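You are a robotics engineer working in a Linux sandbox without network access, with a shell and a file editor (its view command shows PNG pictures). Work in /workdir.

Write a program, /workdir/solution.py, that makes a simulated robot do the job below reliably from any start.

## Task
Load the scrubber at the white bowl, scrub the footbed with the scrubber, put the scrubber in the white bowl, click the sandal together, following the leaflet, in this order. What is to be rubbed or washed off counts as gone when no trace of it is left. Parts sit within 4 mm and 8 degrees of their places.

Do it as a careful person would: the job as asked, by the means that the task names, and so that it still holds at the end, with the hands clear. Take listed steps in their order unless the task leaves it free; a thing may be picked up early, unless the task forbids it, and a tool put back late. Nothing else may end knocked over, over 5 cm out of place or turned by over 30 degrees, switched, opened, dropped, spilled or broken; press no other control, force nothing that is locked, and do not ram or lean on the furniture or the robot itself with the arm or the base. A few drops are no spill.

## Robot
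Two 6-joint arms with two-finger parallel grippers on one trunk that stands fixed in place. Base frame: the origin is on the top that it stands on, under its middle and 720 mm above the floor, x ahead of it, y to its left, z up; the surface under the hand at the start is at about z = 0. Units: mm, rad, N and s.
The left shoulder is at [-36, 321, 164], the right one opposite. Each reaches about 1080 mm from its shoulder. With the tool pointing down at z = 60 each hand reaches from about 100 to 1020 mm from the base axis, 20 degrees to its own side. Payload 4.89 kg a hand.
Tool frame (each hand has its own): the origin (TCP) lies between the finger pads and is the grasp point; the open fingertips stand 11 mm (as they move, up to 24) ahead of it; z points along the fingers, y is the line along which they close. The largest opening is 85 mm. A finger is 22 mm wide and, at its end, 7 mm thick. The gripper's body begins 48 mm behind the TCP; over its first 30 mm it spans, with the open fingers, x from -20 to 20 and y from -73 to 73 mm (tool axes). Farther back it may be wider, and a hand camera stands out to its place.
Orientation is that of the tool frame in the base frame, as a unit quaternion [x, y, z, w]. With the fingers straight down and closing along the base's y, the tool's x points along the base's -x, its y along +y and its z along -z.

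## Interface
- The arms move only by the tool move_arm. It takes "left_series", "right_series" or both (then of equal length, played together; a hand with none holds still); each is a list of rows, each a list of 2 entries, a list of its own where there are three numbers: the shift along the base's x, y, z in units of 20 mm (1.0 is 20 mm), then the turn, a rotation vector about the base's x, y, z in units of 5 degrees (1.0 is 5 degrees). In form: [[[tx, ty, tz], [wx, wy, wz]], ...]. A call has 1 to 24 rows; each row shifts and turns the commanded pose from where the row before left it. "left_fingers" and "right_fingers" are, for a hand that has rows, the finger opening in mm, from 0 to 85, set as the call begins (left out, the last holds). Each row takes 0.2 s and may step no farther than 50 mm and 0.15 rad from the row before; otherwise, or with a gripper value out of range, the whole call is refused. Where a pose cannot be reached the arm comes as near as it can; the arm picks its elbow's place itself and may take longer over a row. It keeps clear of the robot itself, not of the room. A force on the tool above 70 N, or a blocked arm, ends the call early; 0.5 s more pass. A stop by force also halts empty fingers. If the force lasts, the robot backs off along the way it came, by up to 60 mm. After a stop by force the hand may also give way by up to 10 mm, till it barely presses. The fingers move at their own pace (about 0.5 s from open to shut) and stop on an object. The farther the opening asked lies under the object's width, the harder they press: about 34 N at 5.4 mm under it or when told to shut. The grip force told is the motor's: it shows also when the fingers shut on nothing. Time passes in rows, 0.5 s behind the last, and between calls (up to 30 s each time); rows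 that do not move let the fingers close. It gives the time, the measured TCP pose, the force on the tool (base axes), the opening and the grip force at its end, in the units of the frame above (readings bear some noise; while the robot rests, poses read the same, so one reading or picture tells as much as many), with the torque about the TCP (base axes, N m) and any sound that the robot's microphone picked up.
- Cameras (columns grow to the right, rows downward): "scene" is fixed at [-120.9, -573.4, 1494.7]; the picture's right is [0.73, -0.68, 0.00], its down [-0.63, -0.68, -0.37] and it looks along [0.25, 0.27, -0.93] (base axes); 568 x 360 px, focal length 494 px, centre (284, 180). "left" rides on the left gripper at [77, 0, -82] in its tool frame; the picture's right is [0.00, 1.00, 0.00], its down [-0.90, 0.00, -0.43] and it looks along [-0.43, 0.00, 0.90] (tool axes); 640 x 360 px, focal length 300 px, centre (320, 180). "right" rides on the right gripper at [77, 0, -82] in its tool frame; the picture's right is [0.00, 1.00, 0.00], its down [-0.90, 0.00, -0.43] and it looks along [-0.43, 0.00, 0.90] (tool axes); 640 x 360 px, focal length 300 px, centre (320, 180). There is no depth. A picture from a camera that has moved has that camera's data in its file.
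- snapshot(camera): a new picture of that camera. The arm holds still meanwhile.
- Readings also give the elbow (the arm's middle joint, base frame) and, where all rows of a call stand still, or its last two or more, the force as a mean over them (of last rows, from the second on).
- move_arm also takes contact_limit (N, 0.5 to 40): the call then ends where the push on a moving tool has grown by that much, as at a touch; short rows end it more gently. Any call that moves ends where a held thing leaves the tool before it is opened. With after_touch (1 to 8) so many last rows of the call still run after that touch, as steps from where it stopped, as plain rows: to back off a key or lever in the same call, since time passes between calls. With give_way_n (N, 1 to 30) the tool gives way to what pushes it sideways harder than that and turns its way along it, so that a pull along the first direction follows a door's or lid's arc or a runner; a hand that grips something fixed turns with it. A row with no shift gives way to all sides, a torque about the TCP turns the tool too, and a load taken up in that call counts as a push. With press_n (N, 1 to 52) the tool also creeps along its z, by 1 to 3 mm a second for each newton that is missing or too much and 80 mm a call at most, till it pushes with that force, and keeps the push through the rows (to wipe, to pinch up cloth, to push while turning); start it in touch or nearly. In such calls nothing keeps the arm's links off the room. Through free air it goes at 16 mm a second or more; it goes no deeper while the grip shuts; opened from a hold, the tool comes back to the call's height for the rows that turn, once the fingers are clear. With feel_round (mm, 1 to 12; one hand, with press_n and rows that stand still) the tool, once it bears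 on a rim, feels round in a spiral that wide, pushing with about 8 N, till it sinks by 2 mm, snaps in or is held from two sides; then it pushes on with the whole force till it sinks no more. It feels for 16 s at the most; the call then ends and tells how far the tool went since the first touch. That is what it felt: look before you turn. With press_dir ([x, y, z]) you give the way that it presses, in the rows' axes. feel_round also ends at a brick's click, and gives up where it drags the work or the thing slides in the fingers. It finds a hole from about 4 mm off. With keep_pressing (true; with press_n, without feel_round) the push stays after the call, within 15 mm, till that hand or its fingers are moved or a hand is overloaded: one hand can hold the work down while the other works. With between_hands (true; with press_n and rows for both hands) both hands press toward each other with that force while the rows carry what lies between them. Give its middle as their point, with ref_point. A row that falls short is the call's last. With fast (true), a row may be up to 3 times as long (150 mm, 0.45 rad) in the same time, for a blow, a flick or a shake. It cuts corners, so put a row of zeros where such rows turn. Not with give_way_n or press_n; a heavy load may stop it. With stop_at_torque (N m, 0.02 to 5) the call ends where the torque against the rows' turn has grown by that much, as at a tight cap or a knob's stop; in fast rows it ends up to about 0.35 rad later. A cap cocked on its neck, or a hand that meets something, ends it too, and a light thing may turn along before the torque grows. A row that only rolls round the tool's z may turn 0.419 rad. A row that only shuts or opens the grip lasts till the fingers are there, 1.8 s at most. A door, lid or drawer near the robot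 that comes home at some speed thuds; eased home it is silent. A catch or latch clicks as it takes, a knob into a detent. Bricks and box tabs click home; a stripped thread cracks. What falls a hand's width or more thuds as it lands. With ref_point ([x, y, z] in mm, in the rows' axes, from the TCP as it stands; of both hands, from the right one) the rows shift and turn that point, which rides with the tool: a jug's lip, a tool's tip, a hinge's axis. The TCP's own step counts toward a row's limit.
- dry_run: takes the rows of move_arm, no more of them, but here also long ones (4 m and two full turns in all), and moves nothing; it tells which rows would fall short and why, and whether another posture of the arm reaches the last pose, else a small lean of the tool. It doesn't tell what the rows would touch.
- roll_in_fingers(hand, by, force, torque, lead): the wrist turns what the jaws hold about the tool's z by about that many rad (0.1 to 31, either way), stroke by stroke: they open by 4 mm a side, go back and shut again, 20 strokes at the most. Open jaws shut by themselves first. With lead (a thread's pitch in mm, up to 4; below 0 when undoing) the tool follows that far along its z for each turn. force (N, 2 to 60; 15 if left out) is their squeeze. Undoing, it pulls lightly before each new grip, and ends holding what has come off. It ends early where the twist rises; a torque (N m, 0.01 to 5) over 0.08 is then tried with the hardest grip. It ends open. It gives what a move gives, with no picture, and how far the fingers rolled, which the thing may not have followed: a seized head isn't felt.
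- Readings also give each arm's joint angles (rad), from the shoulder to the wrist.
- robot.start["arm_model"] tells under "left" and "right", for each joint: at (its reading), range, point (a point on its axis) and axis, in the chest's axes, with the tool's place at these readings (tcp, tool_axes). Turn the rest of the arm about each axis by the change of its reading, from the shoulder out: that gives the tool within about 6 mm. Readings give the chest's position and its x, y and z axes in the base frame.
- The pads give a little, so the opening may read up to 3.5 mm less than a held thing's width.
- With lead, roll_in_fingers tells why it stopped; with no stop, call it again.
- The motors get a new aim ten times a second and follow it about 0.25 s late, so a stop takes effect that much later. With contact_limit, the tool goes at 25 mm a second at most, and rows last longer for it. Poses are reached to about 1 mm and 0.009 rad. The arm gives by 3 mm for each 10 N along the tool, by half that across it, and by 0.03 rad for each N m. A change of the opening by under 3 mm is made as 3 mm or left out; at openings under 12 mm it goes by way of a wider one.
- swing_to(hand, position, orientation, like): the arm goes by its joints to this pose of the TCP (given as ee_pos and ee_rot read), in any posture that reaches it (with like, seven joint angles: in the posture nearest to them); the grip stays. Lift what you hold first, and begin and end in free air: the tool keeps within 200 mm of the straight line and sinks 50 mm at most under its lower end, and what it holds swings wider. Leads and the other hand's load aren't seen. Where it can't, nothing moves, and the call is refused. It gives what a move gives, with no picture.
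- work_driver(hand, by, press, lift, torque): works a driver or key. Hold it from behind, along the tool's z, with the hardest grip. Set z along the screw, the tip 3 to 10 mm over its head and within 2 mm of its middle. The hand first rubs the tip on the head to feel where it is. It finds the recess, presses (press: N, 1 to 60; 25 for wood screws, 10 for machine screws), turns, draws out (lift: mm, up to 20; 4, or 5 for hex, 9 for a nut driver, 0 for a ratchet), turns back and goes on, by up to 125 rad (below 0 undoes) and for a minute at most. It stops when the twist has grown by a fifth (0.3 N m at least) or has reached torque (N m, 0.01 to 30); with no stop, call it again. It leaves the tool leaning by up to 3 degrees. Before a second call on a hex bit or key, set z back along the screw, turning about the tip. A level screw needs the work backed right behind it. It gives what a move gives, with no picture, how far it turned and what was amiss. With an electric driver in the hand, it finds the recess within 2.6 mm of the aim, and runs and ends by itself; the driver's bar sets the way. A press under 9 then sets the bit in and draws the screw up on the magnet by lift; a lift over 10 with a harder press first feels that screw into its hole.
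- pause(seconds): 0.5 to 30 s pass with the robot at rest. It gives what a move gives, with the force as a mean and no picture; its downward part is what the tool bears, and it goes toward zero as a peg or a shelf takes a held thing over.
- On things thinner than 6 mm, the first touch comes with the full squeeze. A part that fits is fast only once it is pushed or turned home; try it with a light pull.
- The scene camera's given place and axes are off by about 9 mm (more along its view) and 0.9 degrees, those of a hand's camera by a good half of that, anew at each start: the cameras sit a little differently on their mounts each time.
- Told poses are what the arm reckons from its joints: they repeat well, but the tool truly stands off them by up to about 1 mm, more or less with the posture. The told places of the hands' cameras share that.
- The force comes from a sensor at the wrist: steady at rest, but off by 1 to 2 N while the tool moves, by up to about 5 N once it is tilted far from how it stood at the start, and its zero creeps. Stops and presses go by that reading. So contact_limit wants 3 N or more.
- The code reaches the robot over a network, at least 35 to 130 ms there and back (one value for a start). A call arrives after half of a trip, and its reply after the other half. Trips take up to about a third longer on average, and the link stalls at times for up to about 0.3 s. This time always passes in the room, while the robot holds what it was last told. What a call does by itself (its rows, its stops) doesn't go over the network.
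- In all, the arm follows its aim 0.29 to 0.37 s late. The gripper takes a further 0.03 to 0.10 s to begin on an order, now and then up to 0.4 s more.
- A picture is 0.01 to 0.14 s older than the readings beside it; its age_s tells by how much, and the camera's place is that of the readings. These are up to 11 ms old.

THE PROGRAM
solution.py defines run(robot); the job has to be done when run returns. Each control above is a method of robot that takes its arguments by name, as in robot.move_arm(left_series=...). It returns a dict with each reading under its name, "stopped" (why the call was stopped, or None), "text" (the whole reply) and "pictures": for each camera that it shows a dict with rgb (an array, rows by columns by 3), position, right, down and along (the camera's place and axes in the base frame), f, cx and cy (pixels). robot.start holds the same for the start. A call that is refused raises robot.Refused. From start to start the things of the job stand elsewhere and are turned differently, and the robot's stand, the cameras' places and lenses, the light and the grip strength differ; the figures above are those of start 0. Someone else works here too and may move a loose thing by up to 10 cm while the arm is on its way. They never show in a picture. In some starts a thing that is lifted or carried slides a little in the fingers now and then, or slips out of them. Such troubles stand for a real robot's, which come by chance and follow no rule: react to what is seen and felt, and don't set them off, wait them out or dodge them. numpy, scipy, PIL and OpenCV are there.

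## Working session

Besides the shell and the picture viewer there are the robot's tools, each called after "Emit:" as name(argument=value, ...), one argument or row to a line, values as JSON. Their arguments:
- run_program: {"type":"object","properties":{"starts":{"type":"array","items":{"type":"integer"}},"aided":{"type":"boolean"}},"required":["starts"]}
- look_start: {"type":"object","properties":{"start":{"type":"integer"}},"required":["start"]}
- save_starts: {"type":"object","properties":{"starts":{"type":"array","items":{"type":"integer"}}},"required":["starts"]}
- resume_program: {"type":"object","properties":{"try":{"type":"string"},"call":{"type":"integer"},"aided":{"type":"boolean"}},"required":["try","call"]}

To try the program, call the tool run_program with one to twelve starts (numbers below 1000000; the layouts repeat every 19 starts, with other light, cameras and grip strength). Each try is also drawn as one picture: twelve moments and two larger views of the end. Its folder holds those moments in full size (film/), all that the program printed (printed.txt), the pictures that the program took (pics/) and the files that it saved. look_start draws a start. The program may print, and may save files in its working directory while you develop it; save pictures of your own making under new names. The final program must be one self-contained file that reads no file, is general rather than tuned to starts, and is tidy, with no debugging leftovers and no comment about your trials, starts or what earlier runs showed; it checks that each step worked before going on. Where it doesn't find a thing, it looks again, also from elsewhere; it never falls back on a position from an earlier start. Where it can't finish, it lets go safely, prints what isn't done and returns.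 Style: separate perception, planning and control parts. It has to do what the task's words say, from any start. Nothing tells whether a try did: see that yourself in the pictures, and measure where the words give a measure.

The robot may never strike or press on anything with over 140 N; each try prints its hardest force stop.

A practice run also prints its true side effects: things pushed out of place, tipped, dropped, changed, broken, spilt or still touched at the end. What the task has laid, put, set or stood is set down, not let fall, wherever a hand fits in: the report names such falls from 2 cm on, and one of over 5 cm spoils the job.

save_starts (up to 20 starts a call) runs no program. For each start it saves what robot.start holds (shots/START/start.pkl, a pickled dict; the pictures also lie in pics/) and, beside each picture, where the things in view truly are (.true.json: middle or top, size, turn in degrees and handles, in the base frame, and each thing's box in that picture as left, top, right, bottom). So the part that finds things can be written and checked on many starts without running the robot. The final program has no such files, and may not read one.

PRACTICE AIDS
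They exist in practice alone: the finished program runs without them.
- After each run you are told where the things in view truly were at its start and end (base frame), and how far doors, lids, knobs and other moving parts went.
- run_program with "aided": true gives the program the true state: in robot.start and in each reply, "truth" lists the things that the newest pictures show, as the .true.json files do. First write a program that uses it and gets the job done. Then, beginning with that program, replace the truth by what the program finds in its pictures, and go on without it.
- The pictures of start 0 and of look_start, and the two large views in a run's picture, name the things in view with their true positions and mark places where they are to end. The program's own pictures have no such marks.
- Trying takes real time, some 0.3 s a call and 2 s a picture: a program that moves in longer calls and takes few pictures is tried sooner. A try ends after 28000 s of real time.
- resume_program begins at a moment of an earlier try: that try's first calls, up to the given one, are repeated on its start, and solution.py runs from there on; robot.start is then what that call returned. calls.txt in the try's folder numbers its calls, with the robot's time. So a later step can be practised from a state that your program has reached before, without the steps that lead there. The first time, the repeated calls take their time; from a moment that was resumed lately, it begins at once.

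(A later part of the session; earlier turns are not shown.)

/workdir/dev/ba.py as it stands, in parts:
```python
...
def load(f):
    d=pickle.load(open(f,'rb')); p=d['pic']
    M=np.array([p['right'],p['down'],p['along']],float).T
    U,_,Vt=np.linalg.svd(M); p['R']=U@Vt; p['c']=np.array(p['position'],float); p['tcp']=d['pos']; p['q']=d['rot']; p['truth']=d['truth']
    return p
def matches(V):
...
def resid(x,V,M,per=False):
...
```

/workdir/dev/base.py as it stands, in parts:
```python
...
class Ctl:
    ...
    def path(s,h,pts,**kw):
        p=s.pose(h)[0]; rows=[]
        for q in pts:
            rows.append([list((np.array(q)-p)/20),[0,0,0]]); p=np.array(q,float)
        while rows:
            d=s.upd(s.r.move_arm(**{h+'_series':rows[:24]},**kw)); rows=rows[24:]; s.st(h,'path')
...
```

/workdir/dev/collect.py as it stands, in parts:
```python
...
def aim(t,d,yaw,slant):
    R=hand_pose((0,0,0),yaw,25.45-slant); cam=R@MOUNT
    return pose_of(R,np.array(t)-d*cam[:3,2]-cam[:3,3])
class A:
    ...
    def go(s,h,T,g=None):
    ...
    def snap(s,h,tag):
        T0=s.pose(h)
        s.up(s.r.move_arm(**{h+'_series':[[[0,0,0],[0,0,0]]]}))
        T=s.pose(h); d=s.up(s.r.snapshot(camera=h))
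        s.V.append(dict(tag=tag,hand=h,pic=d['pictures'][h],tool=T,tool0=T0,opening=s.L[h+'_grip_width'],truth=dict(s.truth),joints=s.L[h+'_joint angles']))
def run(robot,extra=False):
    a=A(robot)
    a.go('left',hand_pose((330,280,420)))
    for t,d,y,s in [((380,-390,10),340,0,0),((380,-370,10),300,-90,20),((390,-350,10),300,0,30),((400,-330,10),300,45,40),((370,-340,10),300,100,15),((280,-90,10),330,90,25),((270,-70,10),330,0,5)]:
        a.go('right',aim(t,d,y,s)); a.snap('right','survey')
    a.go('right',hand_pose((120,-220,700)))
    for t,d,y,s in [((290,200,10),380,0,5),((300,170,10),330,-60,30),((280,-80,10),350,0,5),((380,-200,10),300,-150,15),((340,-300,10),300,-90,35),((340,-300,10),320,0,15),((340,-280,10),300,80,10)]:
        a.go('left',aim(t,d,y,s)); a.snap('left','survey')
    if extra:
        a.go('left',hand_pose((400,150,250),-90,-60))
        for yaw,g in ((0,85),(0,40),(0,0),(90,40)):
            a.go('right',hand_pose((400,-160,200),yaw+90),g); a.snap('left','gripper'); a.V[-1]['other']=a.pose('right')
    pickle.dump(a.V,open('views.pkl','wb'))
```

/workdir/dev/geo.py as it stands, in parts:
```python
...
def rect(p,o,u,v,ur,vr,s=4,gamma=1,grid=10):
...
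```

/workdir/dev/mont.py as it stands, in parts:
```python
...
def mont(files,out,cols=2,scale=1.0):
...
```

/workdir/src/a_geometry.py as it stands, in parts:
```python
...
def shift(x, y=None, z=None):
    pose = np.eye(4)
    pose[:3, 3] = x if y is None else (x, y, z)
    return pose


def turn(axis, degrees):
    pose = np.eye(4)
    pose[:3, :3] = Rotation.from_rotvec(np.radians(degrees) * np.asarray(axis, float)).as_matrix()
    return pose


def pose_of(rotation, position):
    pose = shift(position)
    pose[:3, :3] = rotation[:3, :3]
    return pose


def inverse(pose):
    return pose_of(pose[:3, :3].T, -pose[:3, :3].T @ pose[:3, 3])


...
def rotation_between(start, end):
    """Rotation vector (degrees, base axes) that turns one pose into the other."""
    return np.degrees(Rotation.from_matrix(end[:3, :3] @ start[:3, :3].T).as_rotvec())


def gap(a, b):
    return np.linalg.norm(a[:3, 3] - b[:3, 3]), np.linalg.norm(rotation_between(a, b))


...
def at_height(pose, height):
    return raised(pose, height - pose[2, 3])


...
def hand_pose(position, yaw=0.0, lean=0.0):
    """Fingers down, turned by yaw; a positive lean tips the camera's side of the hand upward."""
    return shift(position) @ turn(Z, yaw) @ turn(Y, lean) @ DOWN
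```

```bash
cd /workdir; cat dev/ba.py dev/geo.py dev/base.py dev/mont.py; cat solution.py; ls runs/011_start0; cat runs/011_start0/printed.txt | head -50
```

```text
import sys,pickle,glob,cv2,numpy as np,itertools
from scipy.optimize import least_squares
from scipy.spatial.transform import Rotation as Rot
def load(f):
    d=pickle.load(open(f,'rb')); p=d['pic']
    M=np.array([p['right'],p['down'],p['along']],float).T
    U,_,Vt=np.linalg.svd(M); p['R']=U@Vt; p['c']=np.array(p['position'],float); p['tcp']=d['pos']; p['q']=d['rot']; p['truth']=d['truth']
    return p
def matches(V):
    sift=cv2.SIFT_create(contrastThreshold=0.02)
    F=[]
    for p in V:
        g=cv2.cvtColor(p['rgb'],cv2.COLOR_RGB2GRAY); m=np.full(g.shape,255,np.uint8); m[210:,:225]=0; m[210:,415:]=0
        k,d=sift.detectAndCompute(g,m); F.append((np.array([x.pt for x in k])-0.25,d))
    bf=cv2.BFMatcher(); out=[]
    for i,j in itertools.combinations(range(len(V)),2):
        for a,b in bf.knnMatch(F[i][1],F[j][1],k=2):
            if a.distance<0.7*b.distance: out.append((i,j,*F[i][0][a.queryIdx],*F[j][0][a.trainIdx]))
    return np.array(out)
def resid(x,V,M,per=False):
    Rs=np.array([p['R'] for p in V]); cs=np.array([p['c'] for p in V])
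    cs=cs+Rs@x[:3]; Rs=Rs@Rot.from_rotvec(x[3:6]/300).as_matrix()
    f=V[0]['f']+x[6]
    def ray(i,uv):
        n=(uv-[319.5+x[8],179.5+x[9]])/f; n=n*(1+x[7]/100*(n**2).sum(1,keepdims=True))
        d=np.einsum('nij,nj->ni',Rs[i],np.c_[n,np.ones(len(n))]); return d/np.linalg.norm(d,axis=1,keepdims=True)
    i=M[:,0].astype(int); j=M[:,1].astype(int)
    a=ray(i,M[:,2:4]); b=ray(j,M[:,4:6]); t=cs[j]-cs[i]
    n=np.cross(a,b); e=(n*t).sum(1); s=np.sqrt((np.cross(a,t)**2).sum(1)+(np.cross(b,t)**2).sum(1))
    return e/s*300
if __name__=='__main__':
    V=[load(f'cal{k}.pkl') for k in range(21)]
    for p in V[:0]:
        Rt=Rot.from_quat(p['q']).as_matrix(); print(Rt.T@(p['c']-p['tcp']),(Rt.T@p['R']).round(4).tolist(),p['f'],p['age_s'])
    M=matches(V); print(len(M))
    M=M[np.abs(resid(np.zeros(10),V,M))<15]
    for free in ([0,1,2,3,4,5],[0,1,2,3,4,5,6],[0,1,2,3,4,5,6,7],list(range(10))):
        def fun(y):
            x=np.zeros(10); x[free]=y; return resid(x,V,M)
        r=least_squares(fun,np.zeros(len(free)),loss='cauchy',f_scale=0.5)
        print(r.x.round(2),'med',np.median(np.abs(r.fun)).round(3),r.cost)
import sys,pickle,cv2,numpy as np
from scipy.spatial.transform import Rotation as Rot
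from ba import load
from base import Rz,Ry,Rx
def fix(p,x):
    p=dict(p); p['c']=p['c']+p['R']@np.array(x[:3]); p['R']=p['R']@Rot.from_rotvec(np.array(x[3:6])/300).as_matrix(); return p
def proj(p,P):
    q=(np.asarray(P,float)-p['c'])@p['R']; return q[...,:2]/q[...,2:]*p['f']+[319.5,179.5]
def ray(p,uv):
    n=(np.asarray(uv,float)-[319.5,179.5])/p['f']; d=np.concatenate([n,np.ones(n.shape[:-1]+(1,))],-1)@p['R'].T
    return d/np.linalg.norm(d,axis=-1,keepdims=True)
def onz(p,uv,z):
    d=ray(p,uv); return p['c']+d*((z-p['c'][2])/d[...,2:])
def tri(obs):
    A=np.zeros((3,3)); b=np.zeros(3)
    for p,uv in obs:
        d=ray(p,uv); M=np.eye(3)-np.outer(d,d); A+=M; b+=M@p['c']
    X=np.linalg.solve(A,b); return X,[float(np.linalg.norm(proj(p,X)-uv).round(2)) for p,uv in obs]
def rect(p,o,u,v,ur,vr,s=4,gamma=1,grid=10):
    a=np.arange(ur[0],ur[1],1/s); b=np.arange(vr[1],vr[0],-1/s)
    P=np.array(o,float)+a[None,:,None]*np.array(u)+b[:,None,None]*np.array(v)
    q=proj(p,P).astype(np.float32)
    im=cv2.remap(p['rgb'][...,::-1],q[...,0],q[...,1],cv2.INTER_CUBIC)
    im=(255*(im/255.)**gamma).astype(np.uint8).copy()
    if grid:
        for x in range(int(np.ceil(ur[0]/grid))*grid,ur[1],grid):
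            for y in range(int(np.ceil(vr[0]/grid))*grid,vr[1],grid):
                cv2.circle(im,(int((x-ur[0])*s),int((vr[1]-y)*s)),1 if x%50 or y%50 else 3,(0,255,255) if x and y else (0,0,255),-1)
    return im
def boost(im,g=0.5,gain=1): return np.clip(255*(im/255.*gain)**g,0,255).astype(np.uint8)
import numpy as np, pickle, os, cv2
from scipy.spatial.transform import Rotation as Rot
DOWN=np.diag([-1.,1,-1])
def Rz(a): return Rot.from_euler('z',a,degrees=True).as_matrix()
def Ry(a): return Rot.from_euler('y',a,degrees=True).as_matrix()
def Rx(a): return Rot.from_euler('x',a,degrees=True).as_matrix()
CAM=np.array([77.,0,-82]); CA=np.array([-0.43,0,0.903])
class Ctl:
    def __init__(s,robot):
        s.r=robot; s.last=robot.start; s.n=0; s.truth={}
        s.upd(robot.start)
    def upd(s,d):
        s.last={**s.last,**d}
        open('log.txt','a').write(d['text']+'\n----\n')
        for l in d['text'].split('\n'):
            if not l.startswith(('clock','left_','right_','chest','left joints','right joints','taken','stops so')) and l.strip(): print('   TXT',l[:140])
        for t in d.get('truth',[]) or []: s.truth[t['name']]=t
        return d
    def pose(s,h):
        return np.array(s.last[h+'_ee_pos'],float), Rot.from_quat(s.last[h+'_ee_rot']).as_matrix()
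    def rows(s,p0,R0,p,R,step=45,ang=0.14):
        d=p-p0; w=Rot.from_matrix(R@R0.T).as_rotvec()
        n=max(1,int(np.ceil(max(np.linalg.norm(d)/step,np.linalg.norm(w)/ang))))
        return [[list(d/n/20),list(np.degrees(w/n)/5)]]*n
    def go(s,h,p,R=None,grip=None,step=45,ang=0.14,**kw):
        p0,R0=s.pose(h); p=np.array(p,float); R=R0 if R is None else R
        rows=s.rows(p0,R0,p,R,step,ang)
        while rows:
            a={h+'_series':rows[:24]}; rows=rows[24:]
            if grip is not None: a[h+'_fingers']=grip
            d=s.upd(s.r.move_arm(**a,**kw))
            if d['stopped']: break
        return d
    def hold(s,h,n=3,grip=None,**kw):
        a={h+'_series':[[[0,0,0],[0,0,0]]]*n}
        if grip is not None: a[h+'_fingers']=grip
        return s.upd(s.r.move_arm(**a,**kw))
    def snap(s,h,name=None):
        d=s.upd(s.r.snapshot(camera=h)); p=d['pictures'][h]
        if name:
            pickle.dump(dict(pic=p,truth=dict(s.truth),pos=d.get(h+'_ee_pos'),rot=d.get(h+'_ee_rot')),open(name+'.pkl','wb'))
            cv2.imwrite(name+'.png',p['rgb'][...,::-1])
        return p
    def camgo(s,h,target,dist,R,**kw):
        c=np.array(target,float)-dist*(R@CA)
        return s.go(h,c-R@CAM,R,**kw)
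    def st(s,h,tag=''):
        L=s.last
        print(tag,L[h+'_ee_pos'],'F',L[h+'_contact_force'],'w',L[h+'_grip_width'],'STOP' if L.get('stopped') else '')
    def path(s,h,pts,**kw):
        p=s.pose(h)[0]; rows=[]
        for q in pts:
            rows.append([list((np.array(q)-p)/20),[0,0,0]]); p=np.array(q,float)
        while rows:
            d=s.upd(s.r.move_arm(**{h+'_series':rows[:24]},**kw)); rows=rows[24:]; s.st(h,'path')
def rowto(p0,R0,p,R):
    return [list((np.array(p)-p0)/20),list(np.degrees(Rot.from_matrix(R@R0.T).as_rotvec())/5)]
import sys,cv2,numpy as np
def mont(files,out,cols=2,scale=1.0):
    ims=[cv2.imread(f) if isinstance(f,str) else f for f in files]
    ims=[cv2.resize(i,None,fx=scale,fy=scale,interpolation=cv2.INTER_CUBIC if scale>1 else cv2.INTER_AREA) if scale!=1 else i for i in ims]
    h=max(i.shape[0] for i in ims); w=max(i.shape[1] for i in ims)
    rows=(len(ims)+cols-1)//cols
    M=np.zeros((rows*h,cols*w,3),np.uint8)
    for k,i in enumerate(ims):
        M[k//cols*h:k//cols*h+i.shape[0],k%cols*w:k%cols*w+i.shape[1]]=i
    cv2.imwrite(out,M)
if __name__=='__main__':
    mont(sys.argv[4:],sys.argv[1],int(sys.argv[2]),float(sys.argv[3]))
import sys
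sys.path.insert(0,'/workdir/dev')
import collect
def run(robot): collect.run(robot,True)
calls.txt
film
film.png
pics
printed.txt
solution.py
views.pkl
```

```bash
cd /workdir; python -c "
import pickle,sys,cv2
sys.path.insert(0,'dev'); sys.path.insert(0,'src')
from mont import mont
from a_geometry import *
V=pickle.load(open('runs/011_start0/views.pkl','rb'))
mont([v['pic']['rgb'][...,::-1] for v in V[:7]],'v/a.png',3,0.9)
mont([v['pic']['rgb'][...,::-1] for v in V[7:14]],'v/b.png',3,0.9)
mont([v['pic']['rgb'][...,::-1] for v in V[14:]],'v/c.png',2,1.3)
for v in V:
    p=v['pic']; C=pose_of(np.array([p['right'],p['down'],p['along']]).T,p['position'])
    M=inverse(v['tool'])@C
    print(v['hand'],M[:3,3].round(2),rotation_between(shift(77,0,-82)@turn(Y,-25.45)@turn(Z,90),M).round(2),np.round(gap(v['tool'],v['tool0']),2),p['f'],p.get('age_s'),np.round(v['joints'],2))
"
```

```text
right [ 77.13   0.53 -82.23] [-0.06  0.01  0.16] [0.42 0.28] 300.1 0.026 [-0.23 -0.08  0.    1.87  1.35  1.67 -0.21]
right [ 77.42  -0.11 -82.35] [ 0.02 -0.09  0.04] [0.2  0.23] 300.1 0.041 [-0.24 -0.44  0.    2.28  1.81  1.48  1.34]
right [ 76.79   0.94 -81.97] [ 0.11 -0.12  0.08] [0.1  0.16] 300.1 0.03 [-0.28 -0.69  0.    2.42  1.81  1.55 -0.28]
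right [ 76.14   0.37 -82.28] [-0.01  0.05  0.06] [0.1  0.11] 300.1 0.038 [-0.72 -0.8   0.    2.49  1.72  1.31 -1.51]
right [ 76.5   -0.15 -82.21] [-0.03  0.09 -0.  ] [0.32 0.15] 300.1 0.034 [-0.09 -0.44  0.    2.3   1.9   1.74 -1.84]
right [ 7.635e+01  2.000e-02 -8.223e+01] [-0.02  0.08  0.04] [0.17 0.57] 300.1 0.036 [ 0.49 -0.39  0.    2.18  1.79  1.58 -1.08]
right [ 76.94   0.62 -82.13] [0.09 0.01 0.06] [0.14 0.2 ] 300.1 0.051 [ 0.56 -0.06  0.    1.88  1.51  1.39  0.52]
left [ 77.07   0.79 -82.19] [0.08 0.01 0.14] [0.24 0.11] 300.1 0.045 [ 0.25 -0.28  0.    1.92  1.29  1.49  0.23]
left [ 7.730e+01 -5.000e-02 -8.183e+01] [ 0.06 -0.1   0.06] [0.17 0.  ] 300.1 0.05 [ 0.14 -0.72  0.    2.36  1.69  1.51 -0.9 ]
left [ 77.29   0.73 -82.16] [ 0.05 -0.03  0.14] [0.55 0.2 ] 300.1 0.026 [0.78 0.23 0.   1.52 1.49 1.32 0.74]
left [ 77.04  -0.71 -82.14] [-0.12 -0.09  0.  ] [0.24 0.11] 300.1 0.033 [ 0.94  0.5   0.    1.31  1.84  1.75 -1.69]
left [ 77.3   -0.15 -82.23] [ 0.02 -0.1   0.1 ] [0.36 0.  ] 300.1 0.039 [ 0.93  0.44  0.    1.49  2.06  1.47 -0.63]
left [ 77.07   0.38 -82.2 ] [0.04 0.02 0.08] [0.24 0.11] 300.1 0.034 [1.   0.71 0.   0.9  1.51 1.42 0.99]
left [ 76.23   0.54 -82.14] [0.05 0.04 0.09] [0.42 0.23] 300.1 0.051 [0.95 0.52 0.   1.34 2.05 1.38 2.36]
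left [ 76.61  -0.41 -82.16] [ 0.02 -0.07 -0.  ] [0.1 0. ] 300.1 0.048 [-0.22 -0.32  0.    2.32  1.63  0.56 -2.  ]
left [ 76.69  -0.31 -82.11] [ 0.02 -0.07  0.  ] [0.1 0. ] 300.1 0.054 [-0.22 -0.32  0.    2.32  1.63  0.56 -2.  ]
left [ 76.64  -0.41 -82.02] [ 0.02 -0.07 -0.  ] [0.1 0. ] 300.1 0.037 [-0.22 -0.32  0.    2.32  1.63  0.56 -2.  ]
left [ 76.64  -0.31 -82.02] [ 0.02 -0.07  0.  ] [0. 0.] 300.1 0.049 [-0.22 -0.32  0.    2.32  1.63  0.56 -2.  ]
```

View /workdir/v/a.png

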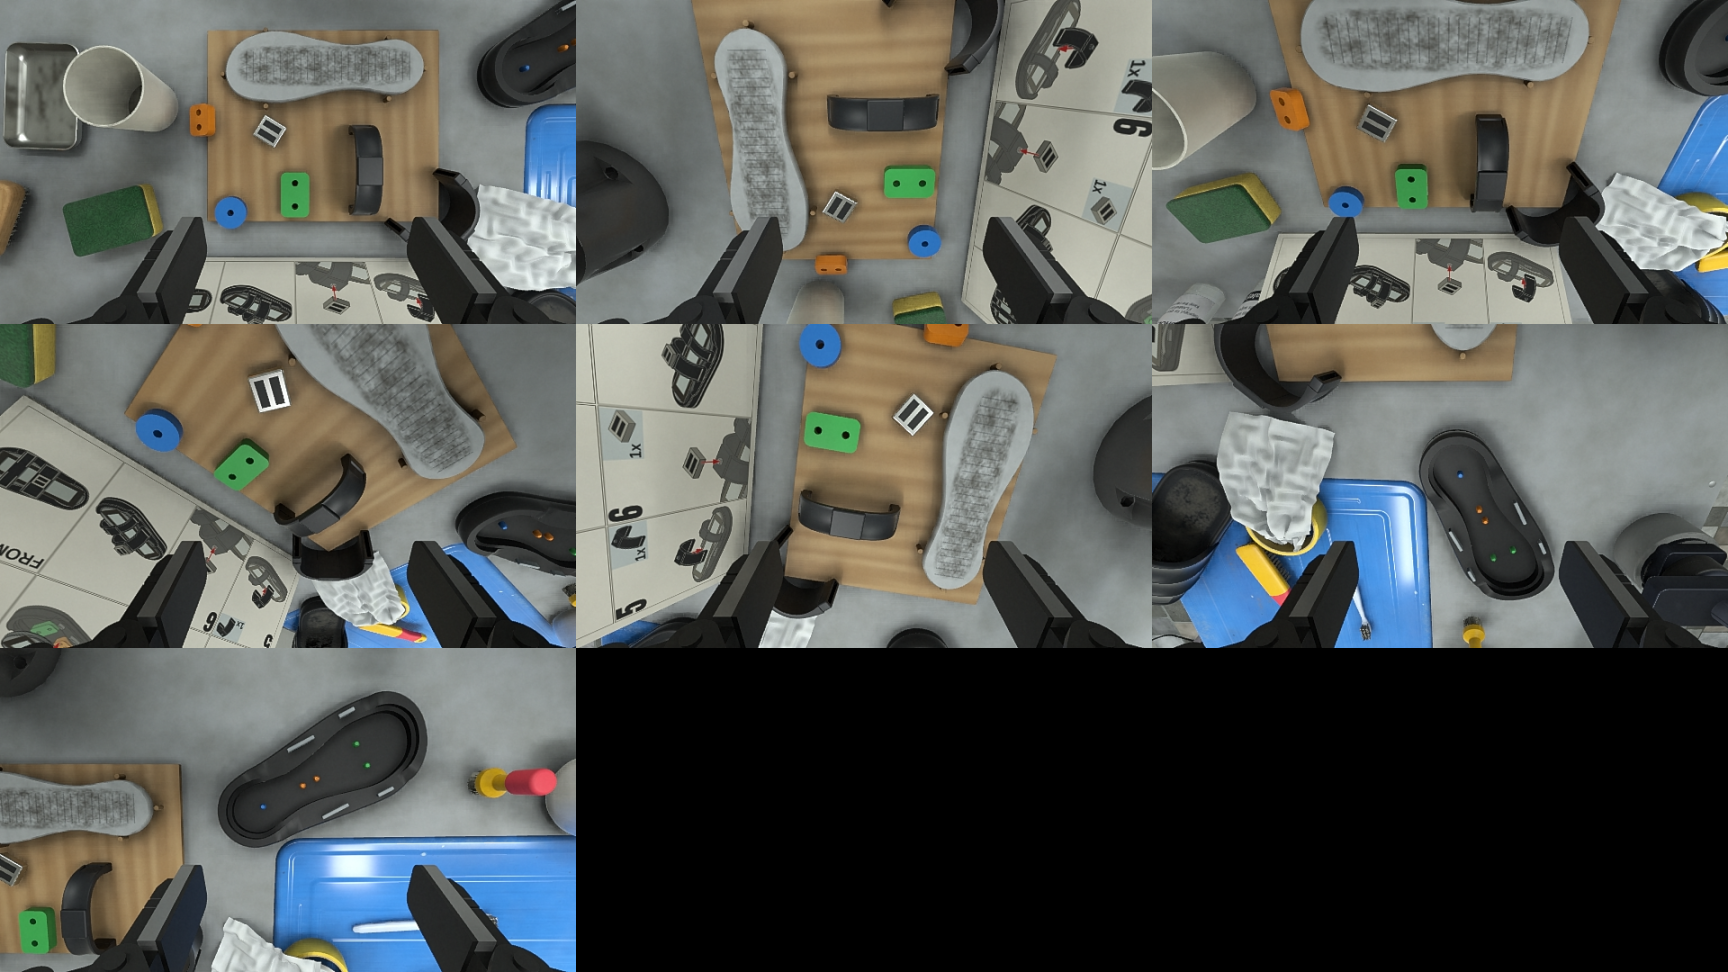

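View /workdir/v/b.png

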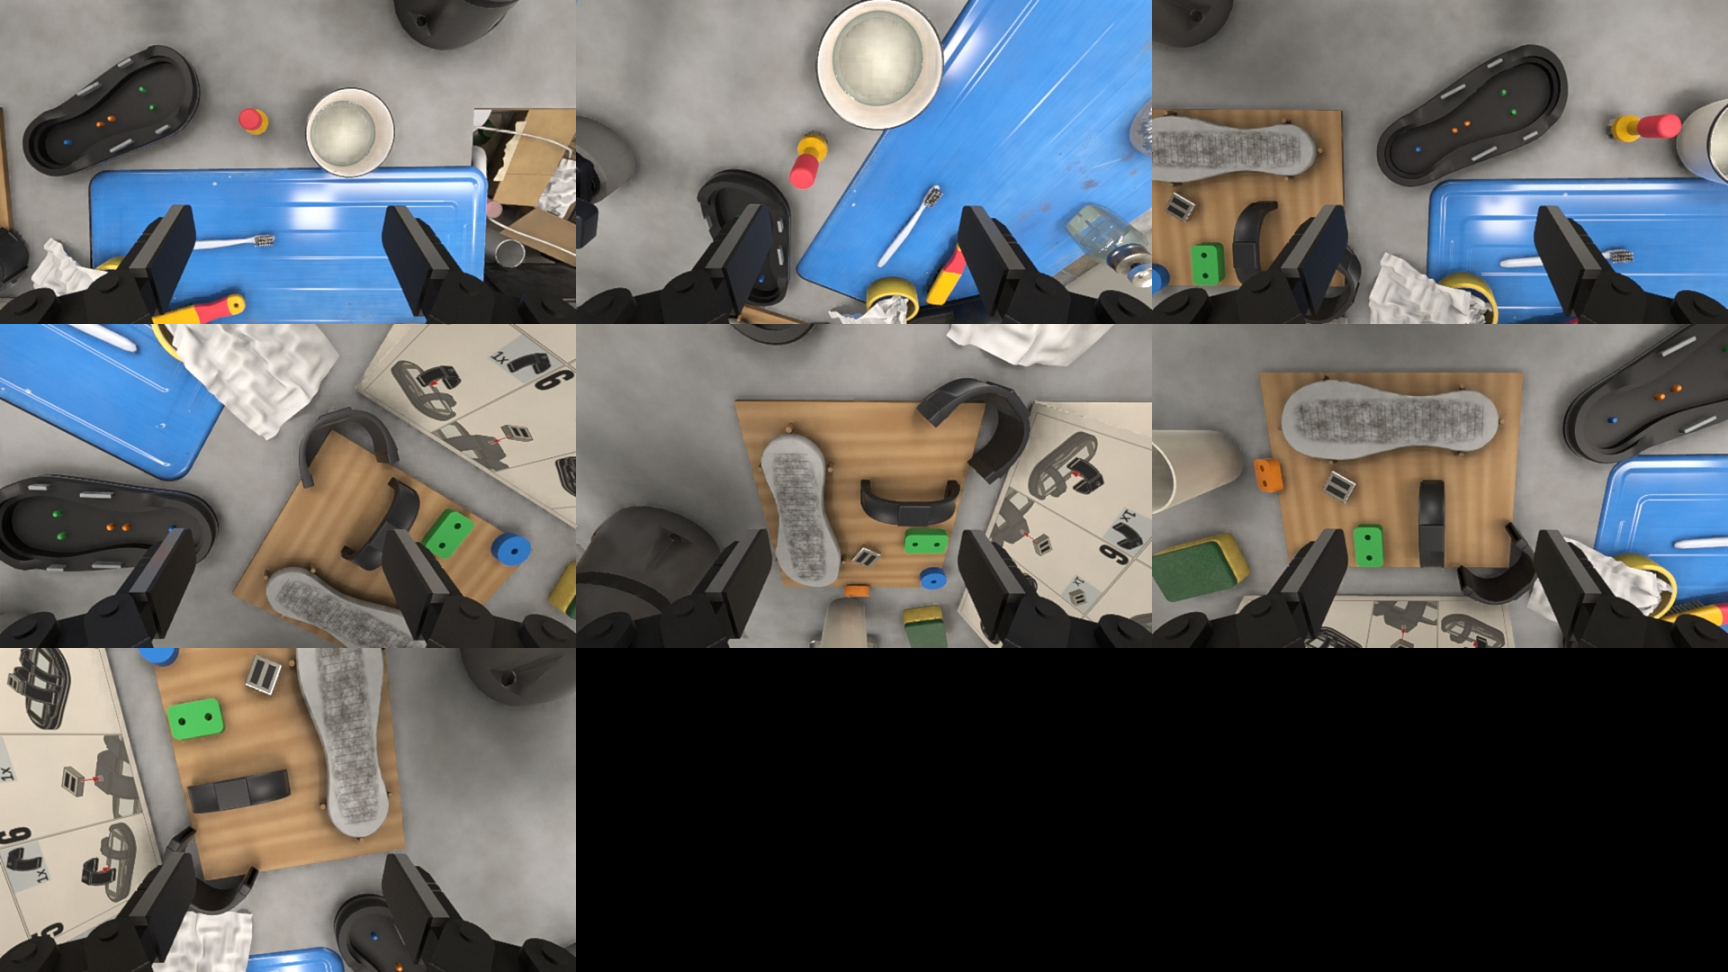

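View /workdir/v/c.png

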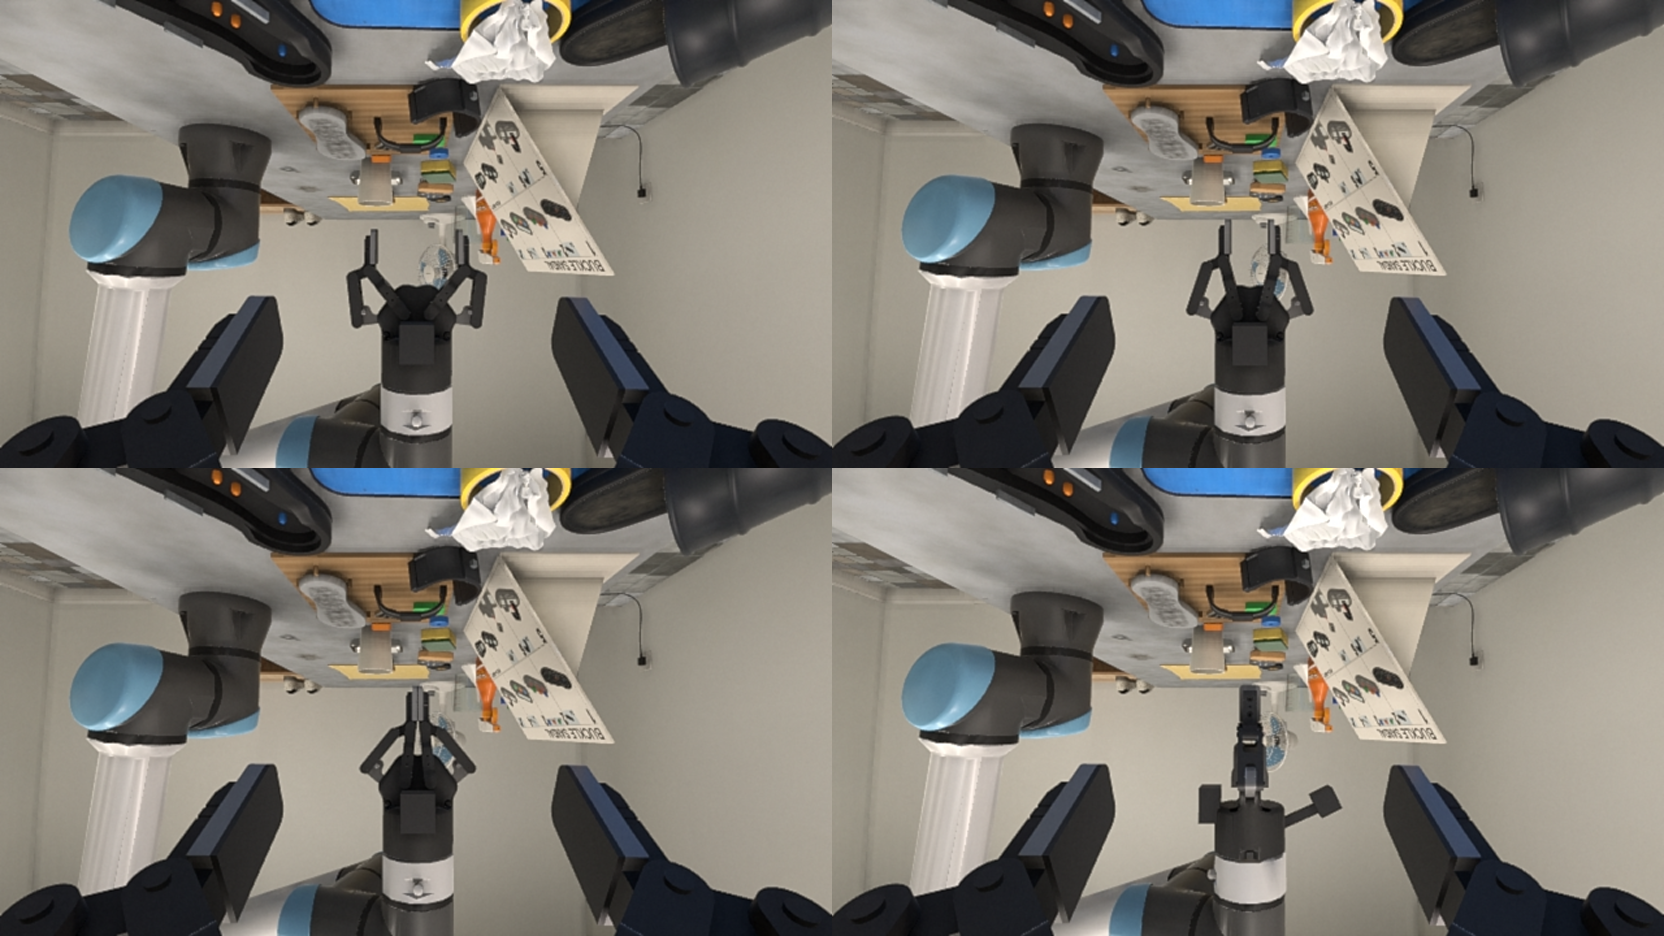

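```bash
cd /workdir; cat > dev/t1.py <<'E'
import pickle,sys,cv2
sys.path.insert(0,'dev'); sys.path.insert(0,'src')
from mont import mont
from a_geometry import *
import ba,geo
MOUNT=shift(77,0,-82)@turn(Y,-25.45)@turn(Z,90)
V=pickle.load(open('runs/011_start0/views.pkl','rb'))
def mk(v,src):
    p=dict(v['pic']); M=np.array([p['right'],p['down'],p['along']],float).T
    U,_,Vt=np.linalg.svd(M); p['R']=U@Vt; p['c']=np.array(p['position'],float)
    C=v['tool']@MOUNT
    if src in('tool','toolpos'): p['c']=C[:3,3]
    if src in('tool','toolrot'): p['R']=C[:3,:3]
    return p
cal={}
for h in ('right','left'):
    W=[v for v in V if v['hand']==h and v['tag']=='survey']
    M=ba.matches([mk(v,'cam') for v in W])
    for src in ('tool','toolpos','toolrot','cam'):
        P=[mk(v,src) for v in W]
        m=M[np.abs(ba.resid(np.zeros(10),P,M))<15]
        r=least_squares(lambda y:ba.resid(np.r_[y,0,0,0,0],P,m),np.zeros(6),loss='cauchy',f_scale=0.5)
        print(h,src,len(m),r.x.round(2),np.median(np.abs(r.fun)).round(3),round(r.cost,1))
    cal[h]=r.x
ims=[]
for v in V[14:]:
    p=geo.fix(mk(v,'cam'),cal['left']); T=v['other']
    u=T[:3,1] if v is not V[-1] else T[:3,0]
    ims.append(geo.rect(p,T[:3,3],u,-T[:3,2],(-110,110),(-40,240),s=2.2,gamma=0.6))
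mont(ims,'v/a.png',4,1)
E
python dev/t1.py
```

```text
right tool 1118 [-6.65 -0.5   4.8   0.12 -2.17  0.28] 0.227 62.8
right toolpos 1118 [-6.28  0.07  5.77  0.72 -2.53 -0.38] 0.121 48.2
right toolrot 1118 [-7.23  0.21  3.33  0.7  -1.69  0.65] 0.226 66.8
right cam 1119 [-6.89  0.58  4.39  1.11 -2.01  0.01] 0.116 46.4
left tool 719 [-0.31  3.59 -4.84  0.53 -0.64 -0.75] 0.153 43.1
left toolpos 719 [ 0.02  3.49 -4.33  0.45 -0.78 -1.17] 0.101 37.8
left toolrot 720 [-0.46  2.83 -4.8   0.29 -0.54 -1.  ] 0.152 45.1
left cam 719 [-0.12  2.76 -4.31  0.23 -0.69 -1.43] 0.094 37.8
```

View /workdir/v/a.png

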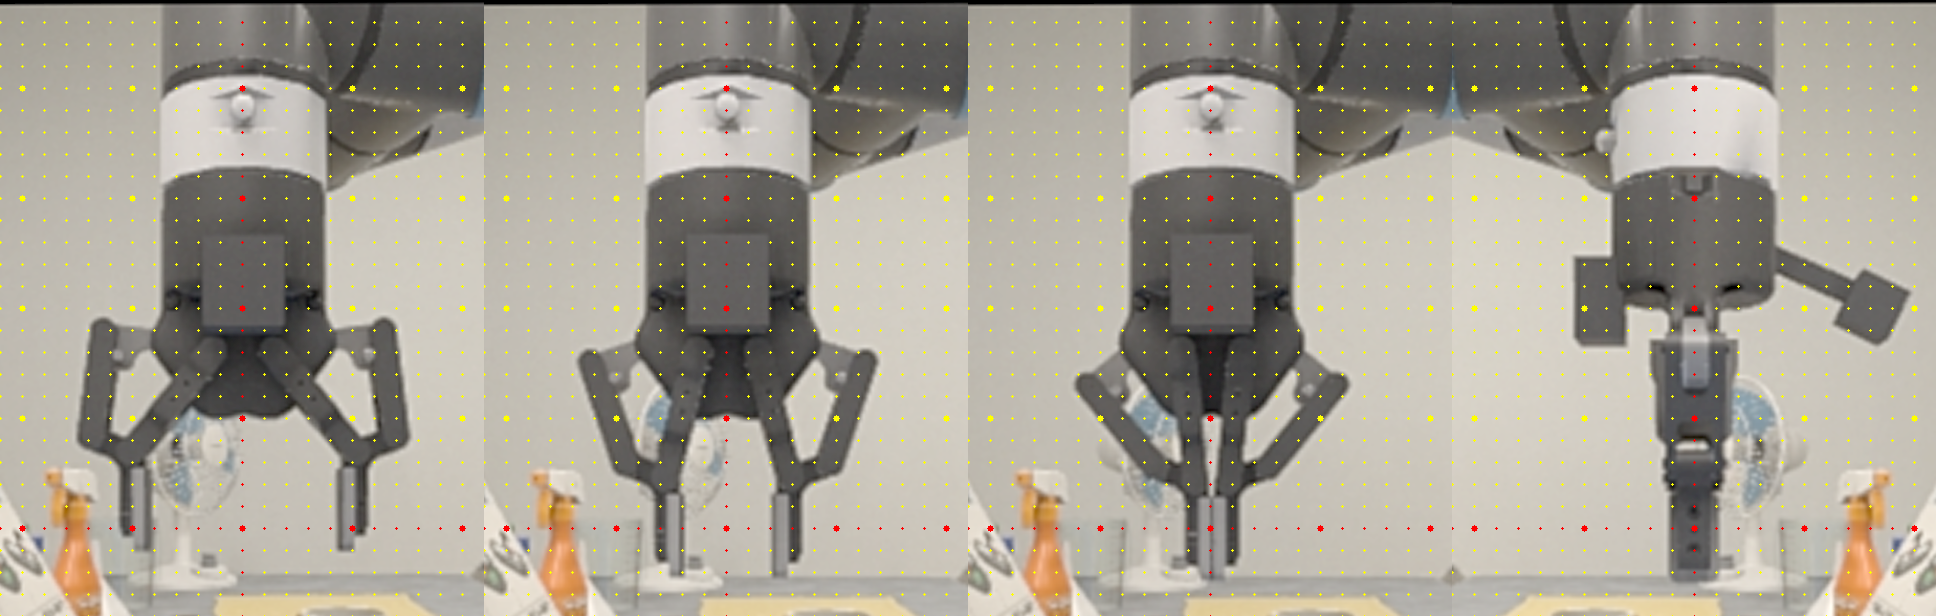

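```bash
cd /workdir; python - <<'E'
import pickle
V=pickle.load(open('runs/011_start0/views.pkl','rb'))
for k,t in V[13]['truth'].items(): print(k,{a:b for a,b in t.items() if a not in('name','box')})
E
python - <<'E'
s=open('/workdir/dev/collect.py').read()
s=s.replace("""    a.go('right',hand_pose((120,-220,700)))
""","""    for n,t in list(a.truth.items()):
        if 'strap' in n and (abs(t.get('tilt',0))>60 or extra):
            c=np.array(t['middle'],float)
            for d,y,sl in ((190,0,15),(190,70,15),(190,-70,15)):
                T=aim(c+[0,0,15],d,y,sl); a.go('right',at_height(T,220)); a.go('right',T); a.snap('right',n)
            a.go('right',at_height(T,220))
    a.go('right',hand_pose((120,-220,700)))
""")
s=s[:s.index("    if extra:")]+"    pickle.dump(a.V,open('views.pkl','wb'))\n"
open('/workdir/dev/collect.py','w').write(s)
E
cat > solution.py <<'E'
import sys
sys.path.insert(0,'/workdir/dev')
import collect
def run(robot): collect.run(robot,False)
E
```

```text
scrubber {'centre': [237.0, 155.0, 43.0], 'size': [34.0, 34.0, 85.0], 'yaw': -73.0, 'tilt': 0, 'foot_top_z': [0.0, 85.0]}
white bowl {'centre': [253.0, 276.0, 30.0], 'size': [110.0, 108.0, 59.0], 'yaw': -10.0, 'tilt': 0, 'foot_top_z': [0.0, 59.0]}
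footbed {'centre': [267.0, -356.0, 22.0], 'size': [235.0, 84.0, 11.0], 'yaw': -90.0, 'tilt': 0, 'foot_top_z': [16.0, 27.0]}
bowl {'top': [253.0, 276.0, 5.0], 'size': [63.0, 63.0], 'yaw': -10.0}
black sandal sole {'centre': [230.0, -41.0, 15.0], 'size': [257.0, 116.0, 30.0], 'yaw': 118.0, 'tilt': 0, 'foot_top_z': [0.0, 30.0]}
blue heel pad {'centre': [442.0, -468.0, 14.0], 'size': [38.0, 36.0, 12.0], 'yaw': -172.0, 'tilt': 0, 'foot_top_z': [8.0, 20.0]}
orange arch pad {'centre': [329.0, -505.0, 12.0], 'size': [38.0, 30.0, 12.0], 'yaw': -178.0, 'tilt': 27, 'foot_top_z': [0.0, 25.0]}
green ball pad {'centre': [420.0, -390.0, 14.0], 'size': [34.0, 54.0, 12.0], 'yaw': -90.0, 'tilt': 0, 'foot_top_z': [8.0, 20.0]}
wide strap {'centre': [447.0, -221.0, 25.0], 'size': [42.0, 96.0, 68.0], 'yaw': 37.0, 'tilt': 98, 'foot_top_z': [-1.0, 52.0]}
narrow strap {'centre': [390.0, -310.0, 33.0], 'size': [28.0, 109.0, 49.0], 'yaw': -90.0, 'tilt': 0, 'foot_top_z': [8.0, 57.0]}
silver buckle {'centre': [343.0, -421.0, 13.0], 'size': [32.0, 30.0, 10.0], 'yaw': 58.0, 'tilt': 0, 'foot_top_z': [8.0, 18.0]}
horsehair polish brush {'centre': [300.0, -880.0, 19.0], 'size': [135.0, 44.0, 37.0], 'yaw': -78.0, 'tilt': 0, 'foot_top_z': [0.0, 37.0]}
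steel dish for used swabs {'centre': [300.0, -700.0, 9.0], 'size': [130.0, 90.0, 18.0], 'yaw': -2.0, 'tilt': 0, 'foot_top_z': [0.0, 18.0]}
cream brush cup {'centre': [310.0, -570.0, 48.0], 'size': [76.0, 74.0, 95.0], 'yaw': -90.0, 'tilt': 0, 'foot_top_z': [0.0, 95.0]}
steel pump dish {'centre': [630.0, 242.0, 95.0], 'handles': [[630.0, 242.0, 100.0]], 'moves': 'slides', 'axis': [0.0, 0.0, -1.0], 'now': -0.0, 'shut_open': [0.0, 6.0]}
sandal leaflet {'centre': [590.0, -390.0, 120.0], 'size': [360.0, 178.0, 239.0], 'yaw': -90.0, 'tilt': 0, 'foot_top_z': [0.0, 239.0]}
sandal board {'centre': [335.0, -355.0, 11.0], 'size': [290.0, 240.0, 21.0], 'yaw': -90.0, 'tilt': 0, 'foot_top_z': [0.0, 21.0]}
green screw cap {'centre': [620.0, -610.0, 165.0], 'size': [35.0, 35.0, 17.0], 'yaw': -90.0, 'tilt': 0, 'foot_top_z': [156.0, 173.0]}
sponge {'centre': [450.0, -610.0, 16.0], 'corners': [[490.0, -646.0, 3.0], [467.0, -559.0, 3.0], [409.0, -575.0, 3.0], [433.0, -661.0, 29.0]], 'top_z': 32.0}
white wipe {'centre': [475.0, -91.0, 30.0], 'corners': [[505.0, -38.0, 25.0], [465.0, -16.0, 28.0], [408.0, -155.0, 2.0], [522.0, -179.0, 0.0]], 'top_z': 52.0, 'own_corners': [[470.0, -13.0, 26.0], [408.0, -155.0, 2.0], [522.0, -179.0, 0.0], [494.0, -19.0, 24.0]], 'lies_open': 0.58}
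yellow tape roll {'centre': [480.0, -48.0, 15.0], 'size': [88.0, 87.0, 30.0], 'yaw': -50.0, 'tilt': 0, 'foot_top_z': [0.0, 30.0]}
pale blue toothbrush {'centre': [415.0, 91.0, 7.0], 'size': [177.0, 12.0, 15.0], 'yaw': 95.0, 'tilt': 0, 'foot_top_z': [0.0, 15.0]}
yellow hand brush {'centre': [520.0, 62.0, 12.0], 'size': [155.0, 32.0, 24.0], 'yaw': -73.0, 'tilt': 0, 'foot_top_z': [0.0, 24.0]}
steel pump collar {'centre': [630.0, 242.0, 48.0], 'size': [43.0, 43.0, 72.0], 'yaw': -81.0, 'tilt': 0, 'foot_top_z': [12.0, 84.0]}
clear swab tub {'centre': [585.0, 392.0, 35.0], 'size': [98.0, 97.0, 70.0], 'yaw': -90.0, 'tilt': 0, 'foot_top_z': [0.0, 70.0]}
```

```bash
cd /workdir; sed -i "s/t\['middle'\]/t['centre']/; s/np.array(t\['centre'\],float)/np.array(t['centre'],float)/" dev/collect.py; sed -i "s/if 'strap' in n and (abs(t.get('tilt',0))>60 or extra):/if 'strap' in n and (abs(t.get('tilt',0))>60 or t['centre'][0]<372):/" dev/collect.py; grep -n "centre" dev/collect.py
```

```text
45:        if 'strap' in n and (abs(t.get('tilt',0))>60 or t['centre'][0]<372):
46:            c=np.array(t['centre'],float)
```

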